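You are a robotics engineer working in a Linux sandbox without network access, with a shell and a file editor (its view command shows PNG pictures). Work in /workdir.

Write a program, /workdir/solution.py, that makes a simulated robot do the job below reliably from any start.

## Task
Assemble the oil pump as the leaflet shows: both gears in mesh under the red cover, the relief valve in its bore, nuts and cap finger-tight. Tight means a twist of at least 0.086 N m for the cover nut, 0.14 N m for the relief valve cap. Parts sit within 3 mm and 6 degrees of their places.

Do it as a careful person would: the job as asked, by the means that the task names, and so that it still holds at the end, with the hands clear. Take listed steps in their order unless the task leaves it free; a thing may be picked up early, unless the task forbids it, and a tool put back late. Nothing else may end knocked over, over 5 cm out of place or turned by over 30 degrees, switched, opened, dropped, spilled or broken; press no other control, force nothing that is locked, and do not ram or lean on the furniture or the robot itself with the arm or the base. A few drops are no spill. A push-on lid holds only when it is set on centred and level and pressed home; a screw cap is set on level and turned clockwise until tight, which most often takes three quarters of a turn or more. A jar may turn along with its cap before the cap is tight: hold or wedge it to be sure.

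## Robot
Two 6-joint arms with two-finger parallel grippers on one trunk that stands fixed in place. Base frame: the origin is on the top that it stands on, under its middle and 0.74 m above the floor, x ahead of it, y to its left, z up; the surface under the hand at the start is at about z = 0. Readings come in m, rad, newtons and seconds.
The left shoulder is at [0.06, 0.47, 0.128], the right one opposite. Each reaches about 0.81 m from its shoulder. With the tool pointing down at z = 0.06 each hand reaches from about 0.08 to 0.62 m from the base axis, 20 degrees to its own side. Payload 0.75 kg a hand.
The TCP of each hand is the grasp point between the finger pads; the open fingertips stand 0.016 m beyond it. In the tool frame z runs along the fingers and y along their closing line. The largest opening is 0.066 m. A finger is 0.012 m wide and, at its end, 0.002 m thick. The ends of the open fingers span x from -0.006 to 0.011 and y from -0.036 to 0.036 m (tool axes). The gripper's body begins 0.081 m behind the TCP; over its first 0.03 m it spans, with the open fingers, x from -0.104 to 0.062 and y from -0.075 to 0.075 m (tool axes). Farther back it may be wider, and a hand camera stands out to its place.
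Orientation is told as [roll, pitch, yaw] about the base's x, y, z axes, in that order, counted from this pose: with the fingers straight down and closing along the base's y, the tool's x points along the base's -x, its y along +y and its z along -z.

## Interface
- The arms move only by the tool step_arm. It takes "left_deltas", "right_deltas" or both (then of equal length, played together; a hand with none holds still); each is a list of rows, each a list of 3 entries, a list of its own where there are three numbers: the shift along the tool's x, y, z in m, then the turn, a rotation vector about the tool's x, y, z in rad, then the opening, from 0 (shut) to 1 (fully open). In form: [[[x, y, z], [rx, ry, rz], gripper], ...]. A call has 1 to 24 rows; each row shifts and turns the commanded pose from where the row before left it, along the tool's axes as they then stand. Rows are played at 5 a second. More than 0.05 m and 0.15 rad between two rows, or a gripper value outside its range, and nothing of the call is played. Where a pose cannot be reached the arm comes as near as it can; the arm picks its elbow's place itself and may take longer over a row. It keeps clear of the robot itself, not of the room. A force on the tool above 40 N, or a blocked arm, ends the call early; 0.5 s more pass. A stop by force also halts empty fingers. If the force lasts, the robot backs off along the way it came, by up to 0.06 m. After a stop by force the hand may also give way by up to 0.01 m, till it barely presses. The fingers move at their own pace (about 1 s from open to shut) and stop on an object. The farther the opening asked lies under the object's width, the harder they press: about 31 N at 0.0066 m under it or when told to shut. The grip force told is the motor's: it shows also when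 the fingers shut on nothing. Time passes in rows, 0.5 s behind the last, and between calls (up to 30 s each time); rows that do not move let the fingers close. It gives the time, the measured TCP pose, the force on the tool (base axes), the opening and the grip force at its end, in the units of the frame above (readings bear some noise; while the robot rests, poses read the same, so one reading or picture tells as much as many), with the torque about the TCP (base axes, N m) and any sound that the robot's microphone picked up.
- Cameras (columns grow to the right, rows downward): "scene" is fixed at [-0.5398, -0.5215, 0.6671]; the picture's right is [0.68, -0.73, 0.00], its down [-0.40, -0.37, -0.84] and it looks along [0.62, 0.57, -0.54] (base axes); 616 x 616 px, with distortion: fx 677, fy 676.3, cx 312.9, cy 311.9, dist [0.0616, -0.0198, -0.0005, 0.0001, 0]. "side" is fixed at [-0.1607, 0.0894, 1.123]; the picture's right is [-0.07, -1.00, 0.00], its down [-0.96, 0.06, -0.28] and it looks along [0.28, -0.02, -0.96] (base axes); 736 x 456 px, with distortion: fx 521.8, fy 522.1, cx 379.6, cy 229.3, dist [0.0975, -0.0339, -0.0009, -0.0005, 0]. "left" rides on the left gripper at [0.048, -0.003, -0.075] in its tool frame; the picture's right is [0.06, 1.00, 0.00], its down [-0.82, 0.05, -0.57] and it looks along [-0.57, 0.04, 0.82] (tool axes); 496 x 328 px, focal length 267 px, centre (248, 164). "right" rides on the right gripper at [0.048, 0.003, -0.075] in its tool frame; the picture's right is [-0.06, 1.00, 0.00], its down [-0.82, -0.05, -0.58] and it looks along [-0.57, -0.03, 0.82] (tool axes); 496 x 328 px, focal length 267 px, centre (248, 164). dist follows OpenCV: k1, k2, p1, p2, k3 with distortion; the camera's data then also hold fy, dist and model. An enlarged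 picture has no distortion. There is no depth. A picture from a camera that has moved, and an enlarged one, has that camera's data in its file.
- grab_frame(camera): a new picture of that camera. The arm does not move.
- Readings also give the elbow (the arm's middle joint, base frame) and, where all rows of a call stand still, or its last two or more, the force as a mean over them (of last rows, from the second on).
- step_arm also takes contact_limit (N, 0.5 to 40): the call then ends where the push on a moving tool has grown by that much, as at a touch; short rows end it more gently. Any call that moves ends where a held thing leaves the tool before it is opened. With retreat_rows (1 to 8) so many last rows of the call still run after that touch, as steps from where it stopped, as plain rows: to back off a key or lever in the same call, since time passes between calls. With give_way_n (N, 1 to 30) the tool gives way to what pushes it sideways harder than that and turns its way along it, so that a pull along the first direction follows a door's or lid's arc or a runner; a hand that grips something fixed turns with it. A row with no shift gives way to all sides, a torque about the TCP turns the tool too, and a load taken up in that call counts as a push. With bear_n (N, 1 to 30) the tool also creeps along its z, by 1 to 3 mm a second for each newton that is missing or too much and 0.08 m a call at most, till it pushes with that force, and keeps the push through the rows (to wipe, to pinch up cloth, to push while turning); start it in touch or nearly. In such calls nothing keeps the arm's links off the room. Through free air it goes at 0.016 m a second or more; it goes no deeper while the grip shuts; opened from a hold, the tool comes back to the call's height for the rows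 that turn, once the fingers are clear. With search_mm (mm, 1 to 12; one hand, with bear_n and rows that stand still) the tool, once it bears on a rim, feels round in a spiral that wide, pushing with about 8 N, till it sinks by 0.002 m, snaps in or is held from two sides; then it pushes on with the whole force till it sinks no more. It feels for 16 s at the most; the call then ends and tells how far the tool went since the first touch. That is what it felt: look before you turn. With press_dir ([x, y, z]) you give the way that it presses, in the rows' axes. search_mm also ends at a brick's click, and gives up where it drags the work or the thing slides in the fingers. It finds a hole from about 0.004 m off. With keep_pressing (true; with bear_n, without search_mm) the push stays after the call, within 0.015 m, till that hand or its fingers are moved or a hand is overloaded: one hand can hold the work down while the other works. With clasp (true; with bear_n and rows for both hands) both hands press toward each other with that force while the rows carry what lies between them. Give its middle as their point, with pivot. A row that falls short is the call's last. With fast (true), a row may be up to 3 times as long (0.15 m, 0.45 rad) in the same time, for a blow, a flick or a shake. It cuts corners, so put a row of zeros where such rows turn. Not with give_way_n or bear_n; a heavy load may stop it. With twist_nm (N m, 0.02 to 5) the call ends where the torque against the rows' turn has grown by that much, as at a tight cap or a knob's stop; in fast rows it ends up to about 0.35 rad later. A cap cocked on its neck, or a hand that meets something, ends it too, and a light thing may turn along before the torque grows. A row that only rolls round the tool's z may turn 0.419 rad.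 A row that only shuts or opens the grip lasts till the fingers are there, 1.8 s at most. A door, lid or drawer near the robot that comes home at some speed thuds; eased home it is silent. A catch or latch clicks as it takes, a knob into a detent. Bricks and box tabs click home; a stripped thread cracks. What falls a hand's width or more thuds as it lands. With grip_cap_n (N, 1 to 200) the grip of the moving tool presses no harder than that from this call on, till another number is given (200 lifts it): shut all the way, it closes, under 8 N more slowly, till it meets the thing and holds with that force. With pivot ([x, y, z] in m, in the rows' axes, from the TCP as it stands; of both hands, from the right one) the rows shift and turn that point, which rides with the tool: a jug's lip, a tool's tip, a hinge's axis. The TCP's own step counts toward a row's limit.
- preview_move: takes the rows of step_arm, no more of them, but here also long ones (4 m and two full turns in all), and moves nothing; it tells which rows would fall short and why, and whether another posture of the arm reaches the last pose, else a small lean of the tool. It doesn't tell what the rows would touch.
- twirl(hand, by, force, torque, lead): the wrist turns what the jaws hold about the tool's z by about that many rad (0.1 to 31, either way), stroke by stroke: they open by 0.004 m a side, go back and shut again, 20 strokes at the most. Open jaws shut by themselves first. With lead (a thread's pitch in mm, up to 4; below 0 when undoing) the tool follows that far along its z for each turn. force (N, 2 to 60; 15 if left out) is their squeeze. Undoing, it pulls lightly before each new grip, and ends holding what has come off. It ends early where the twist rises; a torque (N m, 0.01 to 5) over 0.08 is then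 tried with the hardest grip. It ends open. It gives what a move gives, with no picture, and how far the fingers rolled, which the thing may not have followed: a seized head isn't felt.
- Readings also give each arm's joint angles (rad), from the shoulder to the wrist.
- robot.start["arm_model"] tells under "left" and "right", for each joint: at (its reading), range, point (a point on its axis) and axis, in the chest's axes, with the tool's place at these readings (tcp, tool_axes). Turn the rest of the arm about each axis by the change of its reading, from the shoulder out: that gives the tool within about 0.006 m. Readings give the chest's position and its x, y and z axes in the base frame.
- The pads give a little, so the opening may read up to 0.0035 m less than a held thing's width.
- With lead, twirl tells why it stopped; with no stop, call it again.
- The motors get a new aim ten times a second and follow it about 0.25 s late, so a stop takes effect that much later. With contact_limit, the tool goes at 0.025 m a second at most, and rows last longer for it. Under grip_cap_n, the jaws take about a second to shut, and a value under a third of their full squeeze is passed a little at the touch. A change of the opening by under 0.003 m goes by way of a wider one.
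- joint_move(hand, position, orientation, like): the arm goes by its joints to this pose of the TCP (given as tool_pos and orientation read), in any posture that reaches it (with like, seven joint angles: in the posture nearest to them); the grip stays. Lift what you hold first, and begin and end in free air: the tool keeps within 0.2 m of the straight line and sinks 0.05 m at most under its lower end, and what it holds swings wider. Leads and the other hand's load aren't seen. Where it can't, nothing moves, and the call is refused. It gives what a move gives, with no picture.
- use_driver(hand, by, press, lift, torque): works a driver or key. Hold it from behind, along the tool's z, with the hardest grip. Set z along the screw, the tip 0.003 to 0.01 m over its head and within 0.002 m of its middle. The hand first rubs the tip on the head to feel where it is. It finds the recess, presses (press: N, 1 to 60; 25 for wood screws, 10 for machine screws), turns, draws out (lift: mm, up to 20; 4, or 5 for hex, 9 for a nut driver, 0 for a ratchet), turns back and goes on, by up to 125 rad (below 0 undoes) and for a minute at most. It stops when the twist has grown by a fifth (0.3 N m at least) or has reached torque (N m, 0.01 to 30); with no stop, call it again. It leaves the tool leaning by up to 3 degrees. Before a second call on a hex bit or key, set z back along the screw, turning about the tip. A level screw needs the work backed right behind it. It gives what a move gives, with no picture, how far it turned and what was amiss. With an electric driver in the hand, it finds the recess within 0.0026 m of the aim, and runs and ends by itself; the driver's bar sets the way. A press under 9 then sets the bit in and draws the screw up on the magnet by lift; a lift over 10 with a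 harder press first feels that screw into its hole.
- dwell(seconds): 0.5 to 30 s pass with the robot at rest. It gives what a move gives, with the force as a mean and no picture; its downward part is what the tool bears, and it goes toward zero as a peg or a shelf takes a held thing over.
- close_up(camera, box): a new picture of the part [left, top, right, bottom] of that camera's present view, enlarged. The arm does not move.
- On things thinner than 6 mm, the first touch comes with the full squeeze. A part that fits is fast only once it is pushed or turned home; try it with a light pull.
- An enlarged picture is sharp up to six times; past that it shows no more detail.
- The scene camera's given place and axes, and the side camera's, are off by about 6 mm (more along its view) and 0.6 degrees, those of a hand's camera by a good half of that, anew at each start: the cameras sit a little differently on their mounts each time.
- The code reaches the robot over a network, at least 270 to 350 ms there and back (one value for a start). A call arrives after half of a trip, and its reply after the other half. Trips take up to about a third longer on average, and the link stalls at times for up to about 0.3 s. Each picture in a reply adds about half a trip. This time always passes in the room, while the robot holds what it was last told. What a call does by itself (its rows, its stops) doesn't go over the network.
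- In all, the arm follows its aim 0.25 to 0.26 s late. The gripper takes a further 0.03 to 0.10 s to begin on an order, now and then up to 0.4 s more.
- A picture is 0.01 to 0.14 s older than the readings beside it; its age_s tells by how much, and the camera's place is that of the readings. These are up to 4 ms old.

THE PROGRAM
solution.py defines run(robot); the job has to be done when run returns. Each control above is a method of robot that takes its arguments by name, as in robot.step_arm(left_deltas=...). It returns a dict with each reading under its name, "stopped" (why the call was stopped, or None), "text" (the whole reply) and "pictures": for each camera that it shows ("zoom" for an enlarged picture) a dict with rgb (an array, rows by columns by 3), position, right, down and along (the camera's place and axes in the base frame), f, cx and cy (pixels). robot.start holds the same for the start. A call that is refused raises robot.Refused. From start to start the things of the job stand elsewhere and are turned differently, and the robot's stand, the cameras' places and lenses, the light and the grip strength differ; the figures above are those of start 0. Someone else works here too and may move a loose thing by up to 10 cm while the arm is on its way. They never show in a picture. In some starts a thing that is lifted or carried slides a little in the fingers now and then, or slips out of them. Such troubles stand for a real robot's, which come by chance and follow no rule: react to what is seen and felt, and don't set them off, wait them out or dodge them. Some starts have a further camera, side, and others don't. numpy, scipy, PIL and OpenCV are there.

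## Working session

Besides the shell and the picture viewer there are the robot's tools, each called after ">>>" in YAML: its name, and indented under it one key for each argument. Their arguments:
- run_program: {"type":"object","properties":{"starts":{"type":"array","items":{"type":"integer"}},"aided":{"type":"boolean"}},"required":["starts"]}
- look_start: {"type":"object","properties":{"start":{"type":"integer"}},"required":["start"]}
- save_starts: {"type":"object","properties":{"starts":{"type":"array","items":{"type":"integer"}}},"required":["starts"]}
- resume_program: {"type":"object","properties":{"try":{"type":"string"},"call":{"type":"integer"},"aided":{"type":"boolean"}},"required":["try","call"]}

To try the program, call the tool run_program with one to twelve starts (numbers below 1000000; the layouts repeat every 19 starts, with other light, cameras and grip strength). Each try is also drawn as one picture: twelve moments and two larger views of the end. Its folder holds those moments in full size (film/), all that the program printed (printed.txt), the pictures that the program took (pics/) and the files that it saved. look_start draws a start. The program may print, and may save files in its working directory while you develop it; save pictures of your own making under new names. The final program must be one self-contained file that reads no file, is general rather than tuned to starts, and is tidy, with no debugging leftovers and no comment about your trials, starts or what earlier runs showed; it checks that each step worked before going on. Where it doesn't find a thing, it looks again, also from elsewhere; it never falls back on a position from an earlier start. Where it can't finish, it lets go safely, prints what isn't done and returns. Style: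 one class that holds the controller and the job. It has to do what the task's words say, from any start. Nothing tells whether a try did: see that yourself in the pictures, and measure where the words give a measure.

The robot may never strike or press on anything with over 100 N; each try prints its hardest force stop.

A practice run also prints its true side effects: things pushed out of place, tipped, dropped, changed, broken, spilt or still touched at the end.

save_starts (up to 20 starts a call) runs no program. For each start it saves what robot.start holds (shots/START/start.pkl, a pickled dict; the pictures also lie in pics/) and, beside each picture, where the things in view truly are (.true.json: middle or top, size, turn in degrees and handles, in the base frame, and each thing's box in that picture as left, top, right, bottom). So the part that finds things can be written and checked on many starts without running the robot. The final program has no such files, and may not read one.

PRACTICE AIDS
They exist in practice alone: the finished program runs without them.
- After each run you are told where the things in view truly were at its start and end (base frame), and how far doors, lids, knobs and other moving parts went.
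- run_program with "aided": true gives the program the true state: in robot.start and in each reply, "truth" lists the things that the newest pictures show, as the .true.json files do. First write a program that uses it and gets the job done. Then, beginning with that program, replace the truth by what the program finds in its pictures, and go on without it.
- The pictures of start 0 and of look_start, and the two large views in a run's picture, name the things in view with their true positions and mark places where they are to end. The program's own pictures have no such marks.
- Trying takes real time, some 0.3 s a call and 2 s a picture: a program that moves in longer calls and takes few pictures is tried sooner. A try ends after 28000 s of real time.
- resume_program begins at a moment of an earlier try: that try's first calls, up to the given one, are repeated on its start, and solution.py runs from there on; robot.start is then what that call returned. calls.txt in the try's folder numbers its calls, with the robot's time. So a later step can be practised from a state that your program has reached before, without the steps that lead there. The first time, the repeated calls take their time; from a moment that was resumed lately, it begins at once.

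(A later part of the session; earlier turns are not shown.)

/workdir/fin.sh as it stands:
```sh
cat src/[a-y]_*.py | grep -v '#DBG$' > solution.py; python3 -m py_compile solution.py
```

```bash
cd /workdir && cat src/g_job.py | sed -n 1,460p
```

```text
# ------------------------------------------------------------------- the job

class Setback(Exception):
    """A step did not work as planned."""


class Lost(Setback):
    """A part is nowhere to be seen."""


class PumpAssembly:
    """Drives the robot through the leaflet's steps."""

    def __init__(self, robot):
        self.robot = robot
        self.arms = [Arm(name, robot.start) for name in ('left', 'right')]
        self.watchers = [Camera(name, robot.start) for name in ('side', 'scene')
                         if name in robot.start['pictures']]
        self.calibration = Calibration(self.arms + self.watchers)
        self.bench = Bench(self.arms)
        self.body = self.bench.body
        spare = list(self.bench.parts)
        self.steps = [(spare.pop([part.kind for part in spare].index(kind)), seat, engage)
                      for kind, seat, engage in STEPS]
        self.fitted = []
        self.surveyed = False
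        self.station = None  # where the body stood before the robot moved it
        self.attempt = None  # the arm and the tool pose of the try in hand
        self.to_turn = 0.0   # the angle that the thread in work is expected to run yet

    # ---- moving

    def order(self, control, **arguments):
        try:
            reply = getattr(self.robot, control)(**arguments)
        except self.robot.Refused as refusal:
            for arm in self.arms:
                arm.command, arm.adrift = arm.q + arm.lead(arm.q), True
            raise Setback(f'{control} was refused: {refusal}') from None
        for arm in self.arms:
            arm.read(reply)
        self.reply = reply  #DBG
        return reply

    def anchor(self, arm):
        """Set a doubtful command afresh, as rows only change it, and bend a stretched elbow."""
        drift = arm.drift()
        if not arm.adrift and np.abs(drift).max() < 0.009:
            return
        bend = max(0.5 - arm.q[2], 0) * np.array([0, -0.52, 1, 0, -0.48, 0])
        command = arm.balance(arm.q + bend) - drift
        T = arm.chain(command)[0]
        angles = Rotation.from_matrix(T[:3, :3] @ DOWN).as_euler('xyz')
        self.log('ANCHOR', arm.name, drift * 1e3)  #DBG
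        with contextlib.suppress(Setback):
            self.order('joint_move', hand=arm.name, position=(T[:3, 3] / 1000).tolist(),
                       orientation=angles.tolist(), like=np.insert(command, 2, 0).tolist())
            arm.command, arm.adrift = command, False
            arm.trim = {way: trim - drift for way, trim in arm.trim.items()}

    def send(self, arm, commands, **options):
        """Play joint commands as rows, splitting those that are too long."""
        rows, at = [], arm.chain(arm.command)[0]
        for command in commands:
            step = between(at, arm.chain(command)[0])
            rolls = np.array_equal(command[:5], arm.command[:5])
            turn = abs(command[5] - arm.command[5]) if rolls else np.linalg.norm(step[3:])
            pieces = int(max(np.linalg.norm(step[:3]) / 46, turn / (0.41 if rolls else 0.145))) + 1
            for q in np.linspace(arm.command, command, pieces + 1)[1:]:
                to = arm.chain(q)[0]
                step, at = between(np.eye(4), inv(at) @ to), to
                step[:5] *= not rolls
                rows.append([(step[:3] / 1000).tolist(), step[3:].tolist(), arm.opening / FULL_GAP])
            arm.command = command
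        for first in range(0, len(rows), 24):
            deltas = {arm.name + '_deltas': rows[first:first + 24]}
            reply = self.order('step_arm', **deltas, **options)
            if reply['stopped']:
                arm.command, arm.adrift = arm.q + arm.drift(), True
                if not options:
                    raise Setback(f"the {arm.name} arm was stopped: {reply['stopped']}")
                break
        return reply

    def follow(self, arm, waypoints, pace=1.0):
        """Ease through joint waypoints, leading each joint by its friction, and learn that lead."""
        run = np.r_[0, np.cumsum(list(map(Bench.stride, waypoints, waypoints[1:])))]
        row = np.arange(int(run[-1] / pace) + 3) + 1
        speed = np.minimum(np.minimum(row / 2, (row[::-1] / 3) ** 2), 1)
        marks = np.cumsum(speed) / speed.sum() * run[-1]
        path = np.column_stack([np.interp(marks, run, joint) for joint in np.transpose(waypoints)])
        moving = np.ptp(waypoints, axis=0) > arm.LEAST_STEP
        commands, last = [], arm.q
        for q in path:
            arm.way = np.where(moving & (q != last), np.sign(q - last), arm.way)
            commands.append(np.where(moving, q + arm.lead(q), arm.command))
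            last = q
        q0 = arm.q  #DBG
        self.send(arm, commands)
        self.moves.append((arm.name, self.reply['time_s'], q0, last, arm.q, arm.command, arm.way, moving, arm.gravity(last), arm.held and arm.held.kind))  #DBG
        short = np.where(moving, last - arm.q, 0)
        if np.abs(short).max() > 0.05:
            arm.command, arm.adrift = arm.q + arm.lead(arm.q), True
            raise Setback(f'the {arm.name} arm fell short')
        for way, trim in arm.trim.items():
            trim += np.where(arm.way == way, 0.35, 0.15) * short
            np.clip(trim, -0.025, 0.025, out=trim)

    def glide(self, arm, T, pace=0.5):
        """Move the tool along a straight line."""
        start = arm.tool()
        step = between(start, T)
        pieces = int(np.linalg.norm(step[:3]) / 8) + 1
        waypoints = [arm.solve(nudged(start, step * (k + 1) / pieces)) for k in range(pieces)]
        if any(q is None or abs(q[5] - arm.q[5]) > np.pi for q in waypoints):
            raise Setback(f'a pose is out of the reach of the {arm.name} arm')
        self.follow(arm, [arm.q] + waypoints, pace)

    def settle(self, arm, T, tolerance):
        """Glide to T and correct till the tool is within tolerance of it."""
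        for tries in range(10):
            miss = np.linalg.norm(between(arm.tool(), T) * (1, 1, 0.5, 25, 25, 15))
            if miss < tolerance + 0.13 * max(tries - 2, 0):
                break
            self.glide(arm, T)
        self.log('settle', tries, between(arm.tool(), T) * K)  #DBG

    def travel(self, arm, T):
        """Take the tool to T by a clear route, once the other arm is out of the way."""
        for other in self.arms:
            if other is not arm:
                self.park(other)
        self.go(arm, T)

    def go(self, arm, T):
        self.anchor(arm)
        goal = arm.solve(T)
        waypoints = None if goal is None else self.bench.route(arm, goal)
        if waypoints is None:
            raise Setback(f'the {arm.name} arm has no clear way')
        arm.parked = False
        self.follow(arm, waypoints)
        self.log('travel', arm.name, len(waypoints), T[:3, 3], between(arm.tool(), T) * K)  #DBG

    def hover(self, arm, T, height):
        """Travel to a pose over T."""
        q = self.bench.lifted(arm, T, height)
        if q is None:
            raise Setback(f'a pose is out of the reach of the {arm.name} arm')
        self.travel(arm, arm.tool(q))

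    def park(self, arm):
        if not arm.parked:
            self.go(arm, pose(arm.base + (270, 0, 170), DOWN))
            arm.parked = True

    def lower(self, arm, T, step, expected):
        """Go down to T step by step; returns by how much something held the tool up.

        Friction alone can spoil a step, so a stall above the expected height has to come twice.
        """
        trim = copy.deepcopy(arm.trim)
        left, stalls = (arm.tool() - T)[2, 3], 0
        while left > 0.8:
            drop = min(step, left)
            self.glide(arm, raised(T, left - drop))
            gone = left - (arm.tool() - T)[2, 3]
            left -= gone
            self.log('lower', between(arm.tool(), T) * K, self.reply[arm.name + '_ft_force'])  #DBG
            stalled = gone < (0.7 if arm.force[2] > 10 else 0.3) * drop
            stalls = stalls + 1 if stalled else max(stalls - 0.5, 0)
            if stalled and (left < expected or stalls >= 2):
                arm.trim = trim
                break
        return left

    def set_fingers(self, arm, opening):
        """Let the arm rest where it is while the fingers go to an opening, or shut on a part."""
        arm.opening = min(opening, FULL_GAP)
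        run = abs(arm.gap - max(arm.opening, arm.width))
        self.send(arm, [arm.balance(arm.q)] * (3 + int(run / 12)))

    # ---- looking

    def close_up(self, camera, T, box, but=None):
        """An enlarged view of a box given in the frame T."""
        whole = View(camera.picture, camera.eye(camera.q))
        flat = np.array([[-1.0, -1.0], [1.0, 1.0]])
        if box is not WHOLE_VIEW:
            pixels = whole.project(apply(T, corners_of(box)))
            flat = np.clip((pixels - whole.centre) / whole.f, -1, 1)
        flat *= 1 + camera.picture.get('dist', [0])[0] * (flat ** 2).sum(1, keepdims=True)
        pixels = np.clip(flat * whole.f + whole.centre, 0, whole.size)
        size = whole.size * np.clip((np.ptp(pixels, axis=0) / whole.size).max(), 1 / 6, 1)
        corner = np.clip((pixels.min(0) + pixels.max(0) - size) / 2, 0, whole.size - size)
        bounds = [int(bound) for bound in np.r_[corner, corner + size]]
        reply = self.robot.close_up(camera=camera.name, box=bounds)
        self.note(reply)  #DBG
        return View(reply['pictures']['zoom'], whole.T, self.blockers(camera, but))

    def blockers(self, camera, but=None):
        """What may hide things from a camera, other than this part and those fitted to it."""
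        parts = [(part.shape, part.T) for part in self.bench.known([but] + self.fitted)]
        hands = [solid for arm in self.arms
                 for solid in arm.solids(arm.tool(), arm.gap)[:4 if arm is camera else None]]
        return hands + self.bench.screens + parts

    def view_of(self, camera, part, margin):
        self.update_places()
        return self.close_up(camera, part.T, part.box + (-margin, margin), part)

    def find_fingers(self, arm):
        """Learn where the camera sits on the hand from how it sees the open fingers."""
        shape = fingers_shape(arm.gap)
        view = View(arm.picture, arm.lens())
        _, shift = view.slide(shape, np.eye(4), 8, 0.4)
        guess = pose(view.T[:3, :2] @ shift / view.scale(np.zeros(3)))
        match = refine(shape, guess, [view], [4, 4, 4, 0.01, 0.01, 0.01], (3, 2, 1, 0.6, 0.4, 0.3))
        self.log('fingers', match.share)  #DBG
        if match.share > 0.8:
            self.calibration.add_fingers(arm, match)

    def update_places(self):
        for arm in self.arms:
            if arm.held:
                arm.held.T = arm.tool() @ arm.hold
        for part in self.bench.parts:
            if part.seat is not None:
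                part.T = None if self.body.T is None else self.body.T @ part.seat

    def take_in(self, camera, part, view, match):
        """Place a part by its match; one that stands upright also calibrates the camera."""
        T, height = self.bench.rested(part, match.T, view.T[:3, 3], 1.5 if self.surveyed else 15)
        if height or tilt_of(T) > (0.3 if part.kind != 'cover' or not self.surveyed else 0.09):
            part.T, part.landmark = T, None
            return
        size = 2 if 'rack' in part.kind else part.shape.reach
        part.landmark = self.calibration.add(camera, view.T, match, size, part.landmark)
        for other in self.bench.parts:
            if other.landmark is not None:
                other.T = self.calibration.landmark(other.landmark)
        self.update_places()
        view.T, view.blockers = camera.eye(camera.q), self.blockers(camera, part)
        slack = [2, 2, 0.3, 1e-4, 1e-4, 0.4 / part.shape.reach]
        part.T = refine(part.shape, part.T, [view], slack, (1, 0.5, 0.3)).T
        self.update_places()

    def spot(self, camera, part):
        """Measure a part that rests on the bench; False if it is in plain view no longer."""
        doubt = np.array([9, 9, 6, 0, 0, 0.03])
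        if part.landmark is not None:
            doubt = np.sqrt(np.diag(self.calibration.expected(camera, part.landmark)))
        span = 3 * doubt[:2].max() + 8
        view = self.view_of(camera, part, span)
        if len(view.outline(part.shape, part.T)[0]) < 80:
            self.log('HIDDEN', part.kind)  #DBG
            return True
        turn = 0.55 if part.shape.reach < 30 else 3 * doubt[5] + 0.05
        match = locate(view, part.shape, part.T, 8, turn / 2)
        if match.share < 0.72:
            wider = locate(view, part.shape, part.T, span, turn, 2.5 * doubt[2])
            match = right_way_round(view, part.shape, wider if wider.share > match.share else match)
        tipped = abs(tilt_of(match.T) - tilt_of(part.T))
        seen = match.share > 0.58 and match.count > 60 and tipped < 0.25
        if seen and part.kind in GEARS:
            seen = tell_gear(view, part.kind, match.T)[0] == part.kind
            if not seen: self.log('OTHERGEAR')  #DBG
        if seen:
            self.take_in(camera, part, view, match)
        self.show(('look_' if seen else 'lost_') + part.kind, view, part, match)  #DBG
        return seen

    def look(self, arm, part):
        """Measure a part from close by, and search for it if it is no longer there."""
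        if not self.spot(arm, part):
            self.search(part, arm)
            raise Setback(f'the {part.kind} was not where it had been')

    def glimpse(self, arm):
        """Trim the body's pose by the little that shows past the cover; False if that won't do."""
        body, mark = self.body, self.body.landmark
        if mark is None or self.calibration.expected(arm, mark)[:3, :3].trace() > 2:
            return False
        view, slack = self.view_of(arm, body, 8), [1, 1, 0.3, 1e-4, 1e-4, 0.003]
        match = refine(body.shape, body.T, [view], slack, (2, 1.2, 0.6, 0.4))
        self.log('glimpse', between(body.T, match.T) * K)  #DBG
        self.show('lost_glimpse', view, body, match)  #DBG
        if match.count < 80 or match.share < 0.55:
            return False
        body.T = match.T
        return True

    def look_in_hand(self, arm):
        """Measure how the held part sits in the fingers; False if that cannot be made out."""
        part = arm.held
        if arm.emptied():
            raise Setback(f'the {part.kind} has left the fingers')
        view = self.view_of(arm, part, 12)
        local, spans = view.moved(inv(arm.tool())), (2, 1.2, 0.6, 0.4, 0.3)
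        match = refine(part.shape, arm.hold, [local], [2, 0.5, 0.7, 0.02, 0.1, 0.05], spans)
        if match.share < arm.hold_share - 0.07:
            deep = TIP_Z - apply(arm.hold, part.cloud)[:, 2].min()
            slid = [pose((x, 0, PAD_Z + z), rot(EY * swing)) @ pose(-EZ * PAD_Z) @ arm.hold
                    for x in (-3, 0, 3) for z in np.arange(-6, deep, 1.2)
                    for swing in np.arange(-4, 5) * 0.08]
            slid.sort(key=lambda T: -local.slide(part.shape, T, 0, 0.5)[0])
            slack = [1, 0.5, 4, 0.02, 0.2, 0.05]
            for guess in slid[:5]:
                other = refine(part.shape, guess, [local], slack, spans, arm.hold)
                match = other if other.share > match.share + 0.02 else match
        self.log('hold change', between(arm.hold, match.T) * K, 'gap', arm.gap)  #DBG
        if match.share > 0.48:
            arm.hold, arm.hold_share = match.T, max(match.share, 0.75)
        self.update_places()
        self.show('held_' + part.kind, view, part, match)  #DBG
        return match.share > 0.48

    def look_on_body(self, arm, part, aside=1.0, upward=2.0):
        """A part's pose in the body's frame, within this leeway of its seat, or else None."""
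        view = self.view_of(arm, part, 10)
        guess = locate(view, part.shape, part.T, 7, 12 / part.shape.reach).T
        eye, leeway = view.T[:3, 3], np.array([aside, aside, upward])
        ray = (part.middle(guess) - eye) / leeway
        depth = ray @ ((part.middle(part.T) - part.middle(guess)) / leeway) / (ray @ ray)
        slack, anchor = [*leeway, 0.03, 0.03, 1], upright(*part.T[:3, 3], yaw_of(guess))
        guess = pose(ray * leeway * depth) @ guess
        match = refine(part.shape, guess, [view], slack, (1.2, 0.6, 0.4, 0.3), anchor)
        found = inv(self.body.T) @ match.T
        self.log('on body', between(part.seat, found) * K, match.share)  #DBG
        self.show('onbody_' + part.kind, view, part, match)  #DBG
        there = apart(found, part.seat) < 2.5 + aside and tilt_of(found) < 0.12
        return found if there and match.share > 0.55 else None

    # ---- searching

    def loose_parts(self):
        held = [arm.held for arm in self.arms]
        return [part for part in self.bench.parts if part.seat is None and part not in held]

    def identify(self, camera, view, pixel, suspects, propped):
        """Take a close look at the thing at a pixel, and take it in if it is one of these parts."""
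        reach = max(part.shape.reach for part in suspects) + 35
        box = (-reach, reach), (-reach, reach), (0,)
        zoom = self.close_up(camera, pose(view.on_plane(pixel, 10)), box)
        kinds = {part.kind: part for part in suspects if part.T is None or not propped}
        kind, match = recognise(zoom, view.rays(pixel), kinds.values(), propped)
        alike = [part for part in self.loose_parts() if part.kind == kind]
        if not alike:
            return
        part = min(alike, key=lambda part: 20 if part.T is None else apart(part.T, match.T))
        place = pose(part.middle(match.T))
        rivals = [other for other in suspects if other is not part and other.T is not None
                  and apart(pose(other.middle(other.T)), place) < 15]
        if not any(self.spot(camera, other) for other in [part] + rivals if other.T is not None):
            for other in rivals:
                other.T = other.landmark = None
            self.take_in(camera, part, zoom, match)
            self.show('found_' + part.kind, zoom, part, match)  #DBG
            self.log('found by', camera.name, np.array(match.parts))  #DBG
            view.T, view.blockers = camera.eye(camera.q), self.blockers(camera)

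    def scan(self, camera, box, propped=False):
        """Look over a piece of the bench for the parts whose places are not known."""
        view = self.close_up(camera, np.eye(4), box)
        masks = colour_masks(view)
        for colour in ('red', 'brass', 'blue', 'grey'):
            for pixel, area in blots(view, masks[colour])[:12]:
                size = area / view.scale(view.on_plane(pixel, 10)) ** 2
                suspects = [part for part in self.loose_parts() if part.shape.colour == colour
                            and 0.12 < size / np.prod(np.sort(np.ptp(part.box, axis=1))[1:]) < 1.8]
                unexplained = view.open_to(view.on_plane([pixel], -0.5))[0]
                if unexplained and any(part.T is None for part in suspects):
                    self.identify(camera, view, pixel, suspects, propped)

    def scan_from_afar(self, wanted):
        """Scan the bench through the fixed cameras till the wanted parts are found."""
        for camera, y in itertools.product(self.watchers, (0, 325, -325)):
            if any(part.T is None for part in wanted):
                self.scan(camera, ((-50, 420), (y - 215, y + 215), (0,)))

    def scan_body(self, arm, part):
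        """The pose of one of the larger parts if it shows on top of the body, or else None."""
        if self.body.T is None or part.shape.reach < 15:
            return None
        view, matches = self.close_up(arm, self.body.T, self.body.box + (-25, 25), part), []
        for T in guesses_on(view, self.body, part):
            T, height = self.bench.rested(part, T, view.T[:3, 3], 15)
            matches.append(locate(view, part.shape, T, 2, 0) if height else Match(T))
        match = max(matches, key=lambda match: match.share ** 2 * match.count)
        self.show('lost_scanbody_' + part.kind, view, part, match)  #DBG
        sure = match.share > (0.65 if part.kind in GEARS else 0.77) and match.count > 300
        return match.T if sure else None

    def look_out(self, arm, T, propped=False):
        """From a high pose, calibrate the arm on the known parts and scan for the others."""
        arm.opening = arm.opening if arm.held else FULL_GAP
        self.travel(arm, T)
        marks = [part for part in self.bench.known()
                 if part.landmark is not None and 'rack' not in part.kind]
        for part in sorted(marks, key=lambda part: -part.shape.reach):
            view = View(arm.picture, arm.eye(arm.q), self.blockers(arm, part))
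            in_view = view.open_to(apply(part.T, part.cloud)).mean() > 0.8
            if in_view and view.scale(part.T[:3, 3]) > 0.6:
                self.spot(arm, part)
        if len(self.bench.known()) < len(self.bench.parts):
            self.scan(arm, WHOLE_VIEW, propped)

    def search(self, part, arm=None):
        """Find a part anew: as the cameras stand, then from lookouts, first round its place."""
        weights = np.ones(len(BENCH_CELLS))
        if part.T is not None:
            weights += 20 * cells_near(part.T, 130)
        self.log('SEARCH', part.kind)  #DBG
        part.T = part.landmark = part.seat = None
        self.update_places()
        if arm:
            self.scan(arm, WHOLE_VIEW)
        self.scan_from_afar([part])
        lookouts = self.bench.lookouts() if part.T is None else []
        for tries in range(20):
            if arm and part.T is None:
                part.T = self.scan_body(arm, part)
            if part.T is not None:
                return
            gains = [weights[cells].sum() / (2 if arm.held else 1) for arm, _, cells in lookouts]
            arm, T, cells = lookouts[np.argmax(gains)]
            weights[cells] *= 0.1
            self.look_out(arm, T, propped=tries >= 5 and tries % 2)
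            if tries < 5:
                self.scan_from_afar([part])
        raise Lost(f'the {part.kind} cannot be found')

    def place_leaflet(self, margin):
        """Find the leaflet's stand, which the hands have to keep clear of by this margin."""
        for camera in self.watchers:
            match = find_leaflet(self.close_up(camera, np.eye(4), WHOLE_VIEW))
            self.log('LEAFLET', camera.name, match.share, match.T[:3, 3], yaw_of(match.T) / DEG)  #DBG
            if match.share > 0.45:
                self.bench.set_fixture('leaflet', apply(match.T, LEAFLET_POINTS), margin)
                return

    def look_for_wall(self, arm):
        """Turn the hand's camera outward to see if the elbow has room beyond the bench's end."""
        place = arm.base + (220, 0, 170) - 70 * arm.outward
        self.travel(arm, upright(*place, arm.outward[1] * 110 * DEG) @ pose(rotation=DOWN))
        view = self.close_up(arm, np.eye(4), WHOLE_VIEW)
        arm.walled = not open_beyond(view, arm)
        self.log('WALL', arm.name, arm.walled, view.contrast); pickle.dump((view.rgb, view.f, view.centre, view.T, arm.tool()), open('wall_%s.pkl' % arm.name, 'wb'))  #DBG

    def survey(self):
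        """Find the leaflet and the parts, and calibrate both arms on them."""
        self.place_leaflet(25)
        for arm in self.arms:
            self.find_fingers(arm)
            self.park(arm)
        self.scan_from_afar(self.bench.parts)
        lookouts = self.bench.lookouts()
        for arm in self.arms:
            own = [lookout for lookout in lookouts if lookout[0] is arm]
            for _ in range(2):
```

```bash
cd /workdir && sed -n 460,817p src/g_job.py
```

```text
            for _ in range(2):
                weights = np.ones(len(BENCH_CELLS))
                for part in self.bench.known():
                    reach = part.shape.reach * ('rack' not in part.kind) + 25
                    weights += 30 * cells_near(part.T, reach)
                _, T, _ = max(own, key=lambda lookout: weights[lookout[2]].sum())
                self.look_out(arm, T)
                own = [lookout for lookout in own if lookout[1][:3, 0] @ T[:3, 0] < 0.1]
            self.look_for_wall(arm)
        self.park(self.arms[-1])
        self.place_leaflet(15)
        self.surveyed = True
        return True

    # ---- handling

    def aim(self, arm, part, grip):
        """Measure a part; returns the tool's pose for this grip, if it is still a good one."""
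        self.look(arm, part)
        T = grip.at(part.T)
        room = self.bench.clearance(arm, T, grip.wide, self.bench.obstacles([part]))
        if room < -2 or np.linalg.norm(between(arm.tool(), T)[3:5]) > 0.3:
            raise Setback(f'the {part.kind} calls for another grip')
        return T

    def grasp(self, arm, part, grip):
        """Come down on a part along the fingers, steered by the hand's camera, and shut them."""
        arm.opening, self.attempt = FULL_GAP, (arm, grip.at(part.T))
        clear = TIP_Z - apply(inv(grip.G), part.cloud)[:, 2].min()
        self.hover(arm, backed(grip.at(part.T), clear + 35), 10)
        T = self.aim(arm, part, grip)
        arm.opening = grip.wide
        for _ in range(3):
            self.settle(arm, backed(T, clear + 5), 1.5)
            T = self.aim(arm, part, grip)
            if apart(inv(arm.tool()) @ T, np.eye(4)) < 3:
                break
        self.settle(arm, T, 0.8)
        arm.width = grip.width
        self.set_fingers(arm, 0)
        self.log('gap', arm.gap, 'force', self.reply[arm.name + '_grasp_force'])  #DBG
        arm.held, arm.hold, part.landmark = part, inv(arm.tool()) @ part.T, None
        if not -3.5 < arm.gap - grip.width < 1:
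            self.let_go(arm)
            raise Setback(f'the fingers did not close well on the {part.kind}')

    def pick(self, arm, part, grip):
        self.grasp(arm, part, grip)
        arm.hold_share = 0.75
        self.look_in_hand(arm)
        part.source = part.T
        self.glide(arm, raised(backed(arm.tool(), 15), 10))
        self.look_in_hand(arm)

    def let_go(self, arm):
        """Open the fingers a little, draw back clear and open them fully."""
        self.update_places()
        arm.held = None
        self.set_fingers(arm, max(arm.gap, arm.width) + 7)
        for T in (backed(arm.tool(), distance) for distance in (35, 25, 15)):
            q = arm.solve(T)
            if q is not None and arm.leeway(q) > 0:
                self.glide(arm, T)
                break
        self.set_fingers(arm, FULL_GAP)

    def put_down(self, arm):
        """Set the held part down on a free spot, as nearly upright as the grip allows."""
        part, target = arm.held, self.bench.resting_place(arm)
        self.attempt = arm, target @ inv(arm.hold)
        self.log('PUT DOWN', part.kind, round(tilt_of(target) / DEG), target[:3, 3])  #DBG
        self.hover(arm, target @ inv(arm.hold), 15)
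        self.look_in_hand(arm)
        self.lower(arm, raised(target, -2) @ inv(arm.hold), 4, 5)
        self.let_go(arm)
        if not self.spot(arm, part):
            self.search(part, arm)

    def insert(self, arm, seat, engage, enough):
        """Hold the part true over its seat and lower it till it is near enough to that."""
        part = arm.held
        self.attempt = arm, self.body.T @ seat @ inv(arm.hold)
        self.hover(arm, self.body.T @ seat @ inv(arm.hold), engage + 27)
        for tries in range(4):
            if not self.look_in_hand(arm) and not self.look_in_hand(arm):
                self.put_down(arm)
                raise Setback(f'the {part.kind} has shifted in the fingers')
            if part.kind != 'cover':
                self.look(arm, self.body)
            elif not self.glimpse(arm) and not tries:
                self.log('PEEK')  #DBG
                self.travel(arm, self.bench.vantage(arm))
                self.look(arm, self.body)
            T = self.body.T @ seat @ inv(arm.hold)
            if tries and apart(arm.tool(), T) < 3 and (arm.tool() - T)[2, 3] < engage + 12:
                break
            self.settle(arm, raised(T, engage + (5 if apart(arm.tool(), T) < 8 else 27)), 1.5)
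        self.settle(arm, raised(T, engage + 2.5), 0.7)
        short = self.lower(arm, raised(T, -1), 3 if part.kind in THREADS else 5, enough) - 1
        self.log('SHORT', arm.held.kind, short)  #DBG
        if short > enough:
            self.body.landmark = None
            self.glide(arm, raised(arm.tool(), engage + 8 - short))
            arm.adrift = True
            self.look_in_hand(arm)
            raise Setback(f'the {part.kind} did not go in')

    # ---- the leaflet's steps

    def seats_for(self, kind, seat):
        """The turns of a seat that will do; the idler's teeth have to meet the drive's gaps."""
        first, step = 0, 360 if kind == 'cover' else 15
        if kind == 'idler':
            first, step = 18 - yaw_of(self.fitted[0].seat) / DEG, 36
        turns = (first + np.arange(0, 360, step)) * DEG
        return [self.body.T @ seat @ upright(0, 0, 0, turn) for turn in turns]

    def choose_grip(self, part, seats, rise):
        """An arm and a grip that take the part to its seat, or else to a better place."""
        grips = grips_of(part.kind, (0, 15, -15), 25)
        _, arm, grip, _ = self.bench.cheapest(part, self.arms, grips, part.T, seats, rise)
        plan = (arm, grip) if arm else self.bench.righting(part, part.T)
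        plan = plan or self.bench.freeing(part)
        if not plan:
            self.search(part)
            raise Setback(f'no hand can take the {part.kind}')
        self.log('PLAN', part.kind, plan[0].name, plan[1].cost, 'lean', 180 - tilt_of(plan[1].G) / DEG, 'direct', bool(arm))  #DBG
        return plan

    def make_room(self):
        """Drag the body a little way if it stands where no hand could turn a nut or the cap."""
        if self.body.T is None:
            self.search(self.body)
        if self.station is None or apart(self.station, self.body.T) > 50:
            self.station = self.body.T
        fixed = self.bench.obstacles([part for part in self.bench.parts if 'rack' not in part.kind])

        def cost(T):
            return sum(self.bench.sweep(part, (T @ seat)[:3, 3], fixed)[0]
                       for part, seat, _ in self.steps[len(self.fitted):] if part.kind in THREADS)

        if cost(self.body.T) < np.inf:
            return True
        pump = [self.body] + [part for part, *_ in self.steps if part.seat is not None]
        around = self.bench.obstacles(pump)
        around = cKDTree(around[around[:, 2] < STUD_Z, :2])
        targets = [upright(*shift) @ self.station for shift in ring(33, corners=12)]
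        options = [(cost(T), T) for T in targets
                   if around.query(apply(T, self.body.cloud)[:, :2])[0].min() > 6]
        best, target = min(options, key=lambda option: option[0], default=(np.inf, None))
        grips, here = grips_of('body', (0, 15, -15)), self.body.T
        _, arm, grip, _ = self.bench.cheapest(self.body, self.arms, grips, here, [here], 35)
        if arm is None or best == np.inf:
            return True
        self.log('DRAG', arm.name, target[:3, 3], best)  #DBG
        self.grasp(arm, self.body, grip)
        goal = target @ inv(arm.hold)
        for _ in range(12):
            step = between(arm.tool(), goal)
            self.log('drag', step * K, self.reply[arm.name + '_ft_force'], (arm.command - arm.q))  #DBG
            if apart(arm.tool(), goal) < 3:
                break
            aim = arm.solve(nudged(arm.tool(), step * min(1, 6 / apart(arm.tool(), goal))))
            if aim is None:
                break
            self.send(arm, np.linspace(arm.command, arm.command + aim - arm.q, 4)[1:])
        self.let_go(arm)
        self.look(arm, self.body)
        return False

    def place(self, part, seat, engage):
        """One try at getting a part onto its seat; tells whether it was left there."""
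        for thing in (self.body, part):
            if thing.T is None:
                self.search(thing)
        arm = next((arm for arm in self.arms if arm.held), None)
        if arm is None:
            arm, grip = self.choose_grip(part, self.seats_for(part.kind, seat), engage + 27)
            self.pick(arm, part, grip)
        seats = self.seats_for(part.kind, seat) if arm.hold[2, 2] < -0.9 else []
        grip = Grip(inv(arm.hold), arm.width)
        *_, target = self.bench.cheapest(part, [arm], [grip], None, seats, engage + 20)
        if target is None:
            self.put_down(arm)
            return False
        seat = inv(self.body.T) @ target
        pitch, rest, _ = THREADS.get(part.kind, (1, 0, 0))
        try:
            self.insert(arm, seat, engage, rest + 3.5 if rest else 6)
        except Setback:
            # A part that slips out right over its seat is looked for there first.
            if not arm.emptied() or apart(arm.tool() @ arm.hold, target) > 8:
                raise
        part.seat, self.to_turn = raised(seat, rest), 2 * np.pi * rest / pitch
        self.let_go(arm)
        return True

    def inspect(self, part, seat):
        """See that a part is on its seat or thread, if need be from elsewhere; tells how high."""
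        arm = min(self.arms, key=lambda arm: apart(arm.tool(), part.T))
        rest = THREADS[part.kind][1] if part.kind in THREADS else 0
        for tries in range(3):
            if tries or apart(arm.tool(), part.T) > 35:
                grips, above = grips_of(part.kind, (0, 15, -15), 30), raised(part.T, 35)
                _, arm, grip, T = self.bench.cheapest(part, self.arms, grips, None, [above], 5)
                if arm is None:
                    raise Setback(f'no hand can look at the {part.kind}')
                self.bench.letdowns.append((arm, T @ grip.G))
                self.travel(arm, T @ grip.G)
            self.look(arm, self.body)
            found = self.look_on_body(arm, part)
            height = np.inf if found is None else (found - seat)[2, 3]
            if height < rest + (6 if part.shape.reach < 8 else 3.5):
                astray = abs((found - part.seat)[2, 3]) > 2.5
                z = seat[2, 3] + np.clip(height, 0, rest) if astray else part.seat[2, 3]
                part.seat = upright(*seat[:2, 3], z, yaw_of(found))
                return height
            T = self.scan_body(arm, part)
            if T is not None and (tilt_of(T) > 0.25 or (T - part.T)[2, 3] > 18):
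                part.T = T
                break
        part.seat = None
        raise Setback(f'the {part.kind} is not on its seat')

    def roll(self, arm, angle, rows, **options):
        """Turn the hand clockwise about its own axis; returns the twist that resists it."""
        way = -np.sign(arm.chain(arm.q)[2][5, 2]) * np.eye(6)[5]
        self.send(arm, [arm.command + way * angle * (k + 1) / rows for k in range(rows)], **options)
        return arm.torque[2]

    def take_flats(self, arm, part, seat, first):
        """The tool's pose on the flats of a nut or the cap that come next after the pose first."""
        found = self.look_on_body(arm, part, 3.0, 0.3)
        if found is None:
            raise Setback(f'the {part.kind} is not on its thread')
        self.body.T, self.body.landmark = self.body.T @ upright(*(found - seat)[:2, 3]), None
        part.seat = upright(*part.seat[:3, 3], yaw_of(found))
        poses = [raised(self.body.T, 1) @ part.seat @ grip.G for grip in flats_of(part.kind)]
        return min(poses, key=lambda T: (yaw_of(first) - yaw_of(T) + 0.1) % (2 * np.pi))

    def stroke(self, arm, angle, twists, tight):
        """Turn fast while the thread runs free, then feel the twist; returns (angle, snug)."""
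        self.send(arm, [arm.press(3)])
        turned, snug = np.clip(self.to_turn - 2.0, 0, angle), False
        if turned:
            self.roll(arm, turned, int(turned / 0.32) + 1, twist_nm=0.2)
        self.log('swift', turned, 'to turn', self.to_turn - turned, 'twist', arm.torque[2], self.reply['stopped'], self.reply[arm.name + '_ft_force'])  #DBG
        while turned < angle - 0.01 and not snug:
            step = min(0.06 if twists[-1] > 0.12 else 0.13, angle - turned)
            turned += step
            twists.append(self.roll(arm, step, 2))
            snug = np.mean(twists[-4:]) >= tight
            self.log('inch', self.to_turn - turned, 'twist', twists[-1], 'lag', (arm.command - arm.q)[5], 'gap', arm.gap)  #DBG
        self.to_turn -= turned
        self.send(arm, [arm.balance(arm.q)])
        return turned, snug

    def screw(self, part, seat):
        """Run a nut or the cap down stroke by stroke; tells whether it is down and tight."""
        pitch, _, tight = THREADS[part.kind]
        _, arm, first, whole = self.bench.sweep(part, part.T[:3, 3], self.bench.obstacles([part]))
        if arm is None:
            raise Setback(f'no hand can turn the {part.kind}')
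        self.log('SWEEP', _, arm.name, whole / DEG)  #DBG
        grip = flats_of(part.kind)[0]
        self.attempt, arm.width, arm.opening = (arm, first), grip.width, grip.loose
        self.hover(arm, first, 25)
        self.look(arm, self.body)
        twists = [0, 0, 0]
        for count in range(int(50 / whole) + 3):
            T = self.take_flats(arm, part, seat, first)
            if not count:
                self.settle(arm, raised(T, 12), 1.5)
            self.settle(arm, T, 0.8)
            self.set_fingers(arm, 0)
            self.log('regrip', arm.gap, between(arm.tool(), T) * K)  #DBG
            if not -3.5 < arm.gap - arm.width < 1:
                raise Setback(f'the fingers did not close well on the {part.kind}')
            angle = whole - wrap(yaw_of(first) - yaw_of(T)) + 0.06
            turned, snug = self.stroke(arm, angle, twists, tight)
            height = seat[2, 3] + max(self.to_turn, 0) / (2 * np.pi) * pitch
            part.seat = upright(*seat[:2, 3], height, yaw_of(part.seat) - turned)
            if snug:
                break
            self.set_fingers(arm, grip.loose)
            self.roll(arm, -whole, 1)
        self.let_go(arm)
        return self.inspect(part, seat) < 2.5 and snug

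    def recover(self):
        """After a setback, bring the hands clear and search for a part that has fallen."""
        for arm in self.arms:
            if arm.held is self.body or arm.emptied():
                part = arm.held
                self.let_go(arm)
                self.search(part, arm)
            elif not arm.held and arm.opening < FULL_GAP:
                self.let_go(arm)

    def persist(self, action, *arguments):
        """Repeat an action till it tells of success, shunning the poses that have failed."""
        trouble, self.attempt, self.bench.letdowns = None, None, []
        for _ in range(18):
            try:
                if trouble:
                    self.recover()
                trouble = None
                if action(*arguments):
                    return
            except Lost:
                raise
            except (Setback, ValueError) as setback:
                trouble = setback
                self.bench.letdowns = self.bench.letdowns + [self.attempt] if self.attempt else []
                self.attempt = None
                self.log('SETBACK', setback)  #DBG
        raise trouble or Setback('it did not work after several tries')

    def fit(self, part, seat, engage):
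        """One try at a step of the leaflet; tells whether the step is done."""
        if not self.make_room() or part.seat is None and not self.place(part, seat, engage):
            return False
        self.inspect(part, seat)
        return part.kind not in THREADS or self.screw(part, seat)

    def withdraw(self):
        """Set down what is held and bring both hands clear of the work."""
        self.recover()
        for arm in self.arms:
            if arm.held:
                self.put_down(arm)
        for arm in self.arms:
            self.park(arm)
        return True

    def assemble(self):
        """Take the leaflet's steps in their order, and tell what is left undone."""
        try:
            self.persist(self.survey)
            self.state('surveyed')  #DBG
            for part, seat, engage in self.steps:
                self.persist(self.fit, part, seat, engage)
                self.fitted.append(part)
                self.body.shape.riders += ((part.shape, part.seat),)
                self.state('DONE ' + part.kind)  #DBG
            print('The oil pump is assembled.')
        except Exception as trouble:
            undone = ', '.join(part.kind for part, *_ in self.steps[len(self.fitted):])
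            print(f'Not done: {undone}; {trouble}.')
            import traceback; self.log(traceback.format_exc())  #DBG
        try:
            self.persist(self.withdraw)
        except Setback as setback:
            print(f'The hands are not clear: {setback}.')


def run(robot):
    PumpAssembly(robot).assemble()
```

```bash
cd /workdir && rm -rf tmp/src_041 && cp -r src tmp/src_041 && sh fin.sh && python3 tmp/lint.py solution.py; awk 'length>100' solution.py | wc -l; grep -n "DBG\|self.log\|self.show\|pickle\|truth\|open(" solution.py | head; cp solution.py tmp/cand_041.py; wc -l solution.py; sed -n 1,40p solution.py
```

```text
unused globals {'run'}
eye unused {'q'}
solve unused {'landmark'}
rested unused {'share'}
unused attrs set()
self attrs not defined {'GIVE', 'CELL', 'LOAD_FRICTION', 'JOINTS', 'BINS', 'DROOP', 'FRICTION', 'LEAST_STEP'}
0
2256 solution.py
"""Assemble the oil pump: gears, cover, nuts, relief plunger, spring and cap.

Lengths are in millimetres and angles in radians; a pose is a 4x4 matrix. The
readings of the arms are too coarse for these fits, so every grasp and every
insertion is steered by matching edge models of the parts to camera pictures.
"""
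import contextlib
import copy
import functools
import itertools

import cv2
import numpy as np
from scipy.spatial import ConvexHull, cKDTree
from scipy.spatial.transform import Rotation

DEG = np.pi / 180
EX, EY, EZ = np.eye(3)


# ------------------------------------------------------------------ geometry

def rot(vector):
    """Rotation matrix of a rotation vector."""
    return cv2.Rodrigues(np.asarray(vector, float))[0]


def rotvec(matrix):
    return Rotation.from_matrix(matrix[:3, :3]).as_rotvec()


def pose(position=(0, 0, 0), rotation=None):
    T = np.eye(4)
    T[:3, 3] = position
    if rotation is not None:
        T[:3, :3] = rotation
    return T


def upright(x, y, z=0.0, yaw=0.0):
```

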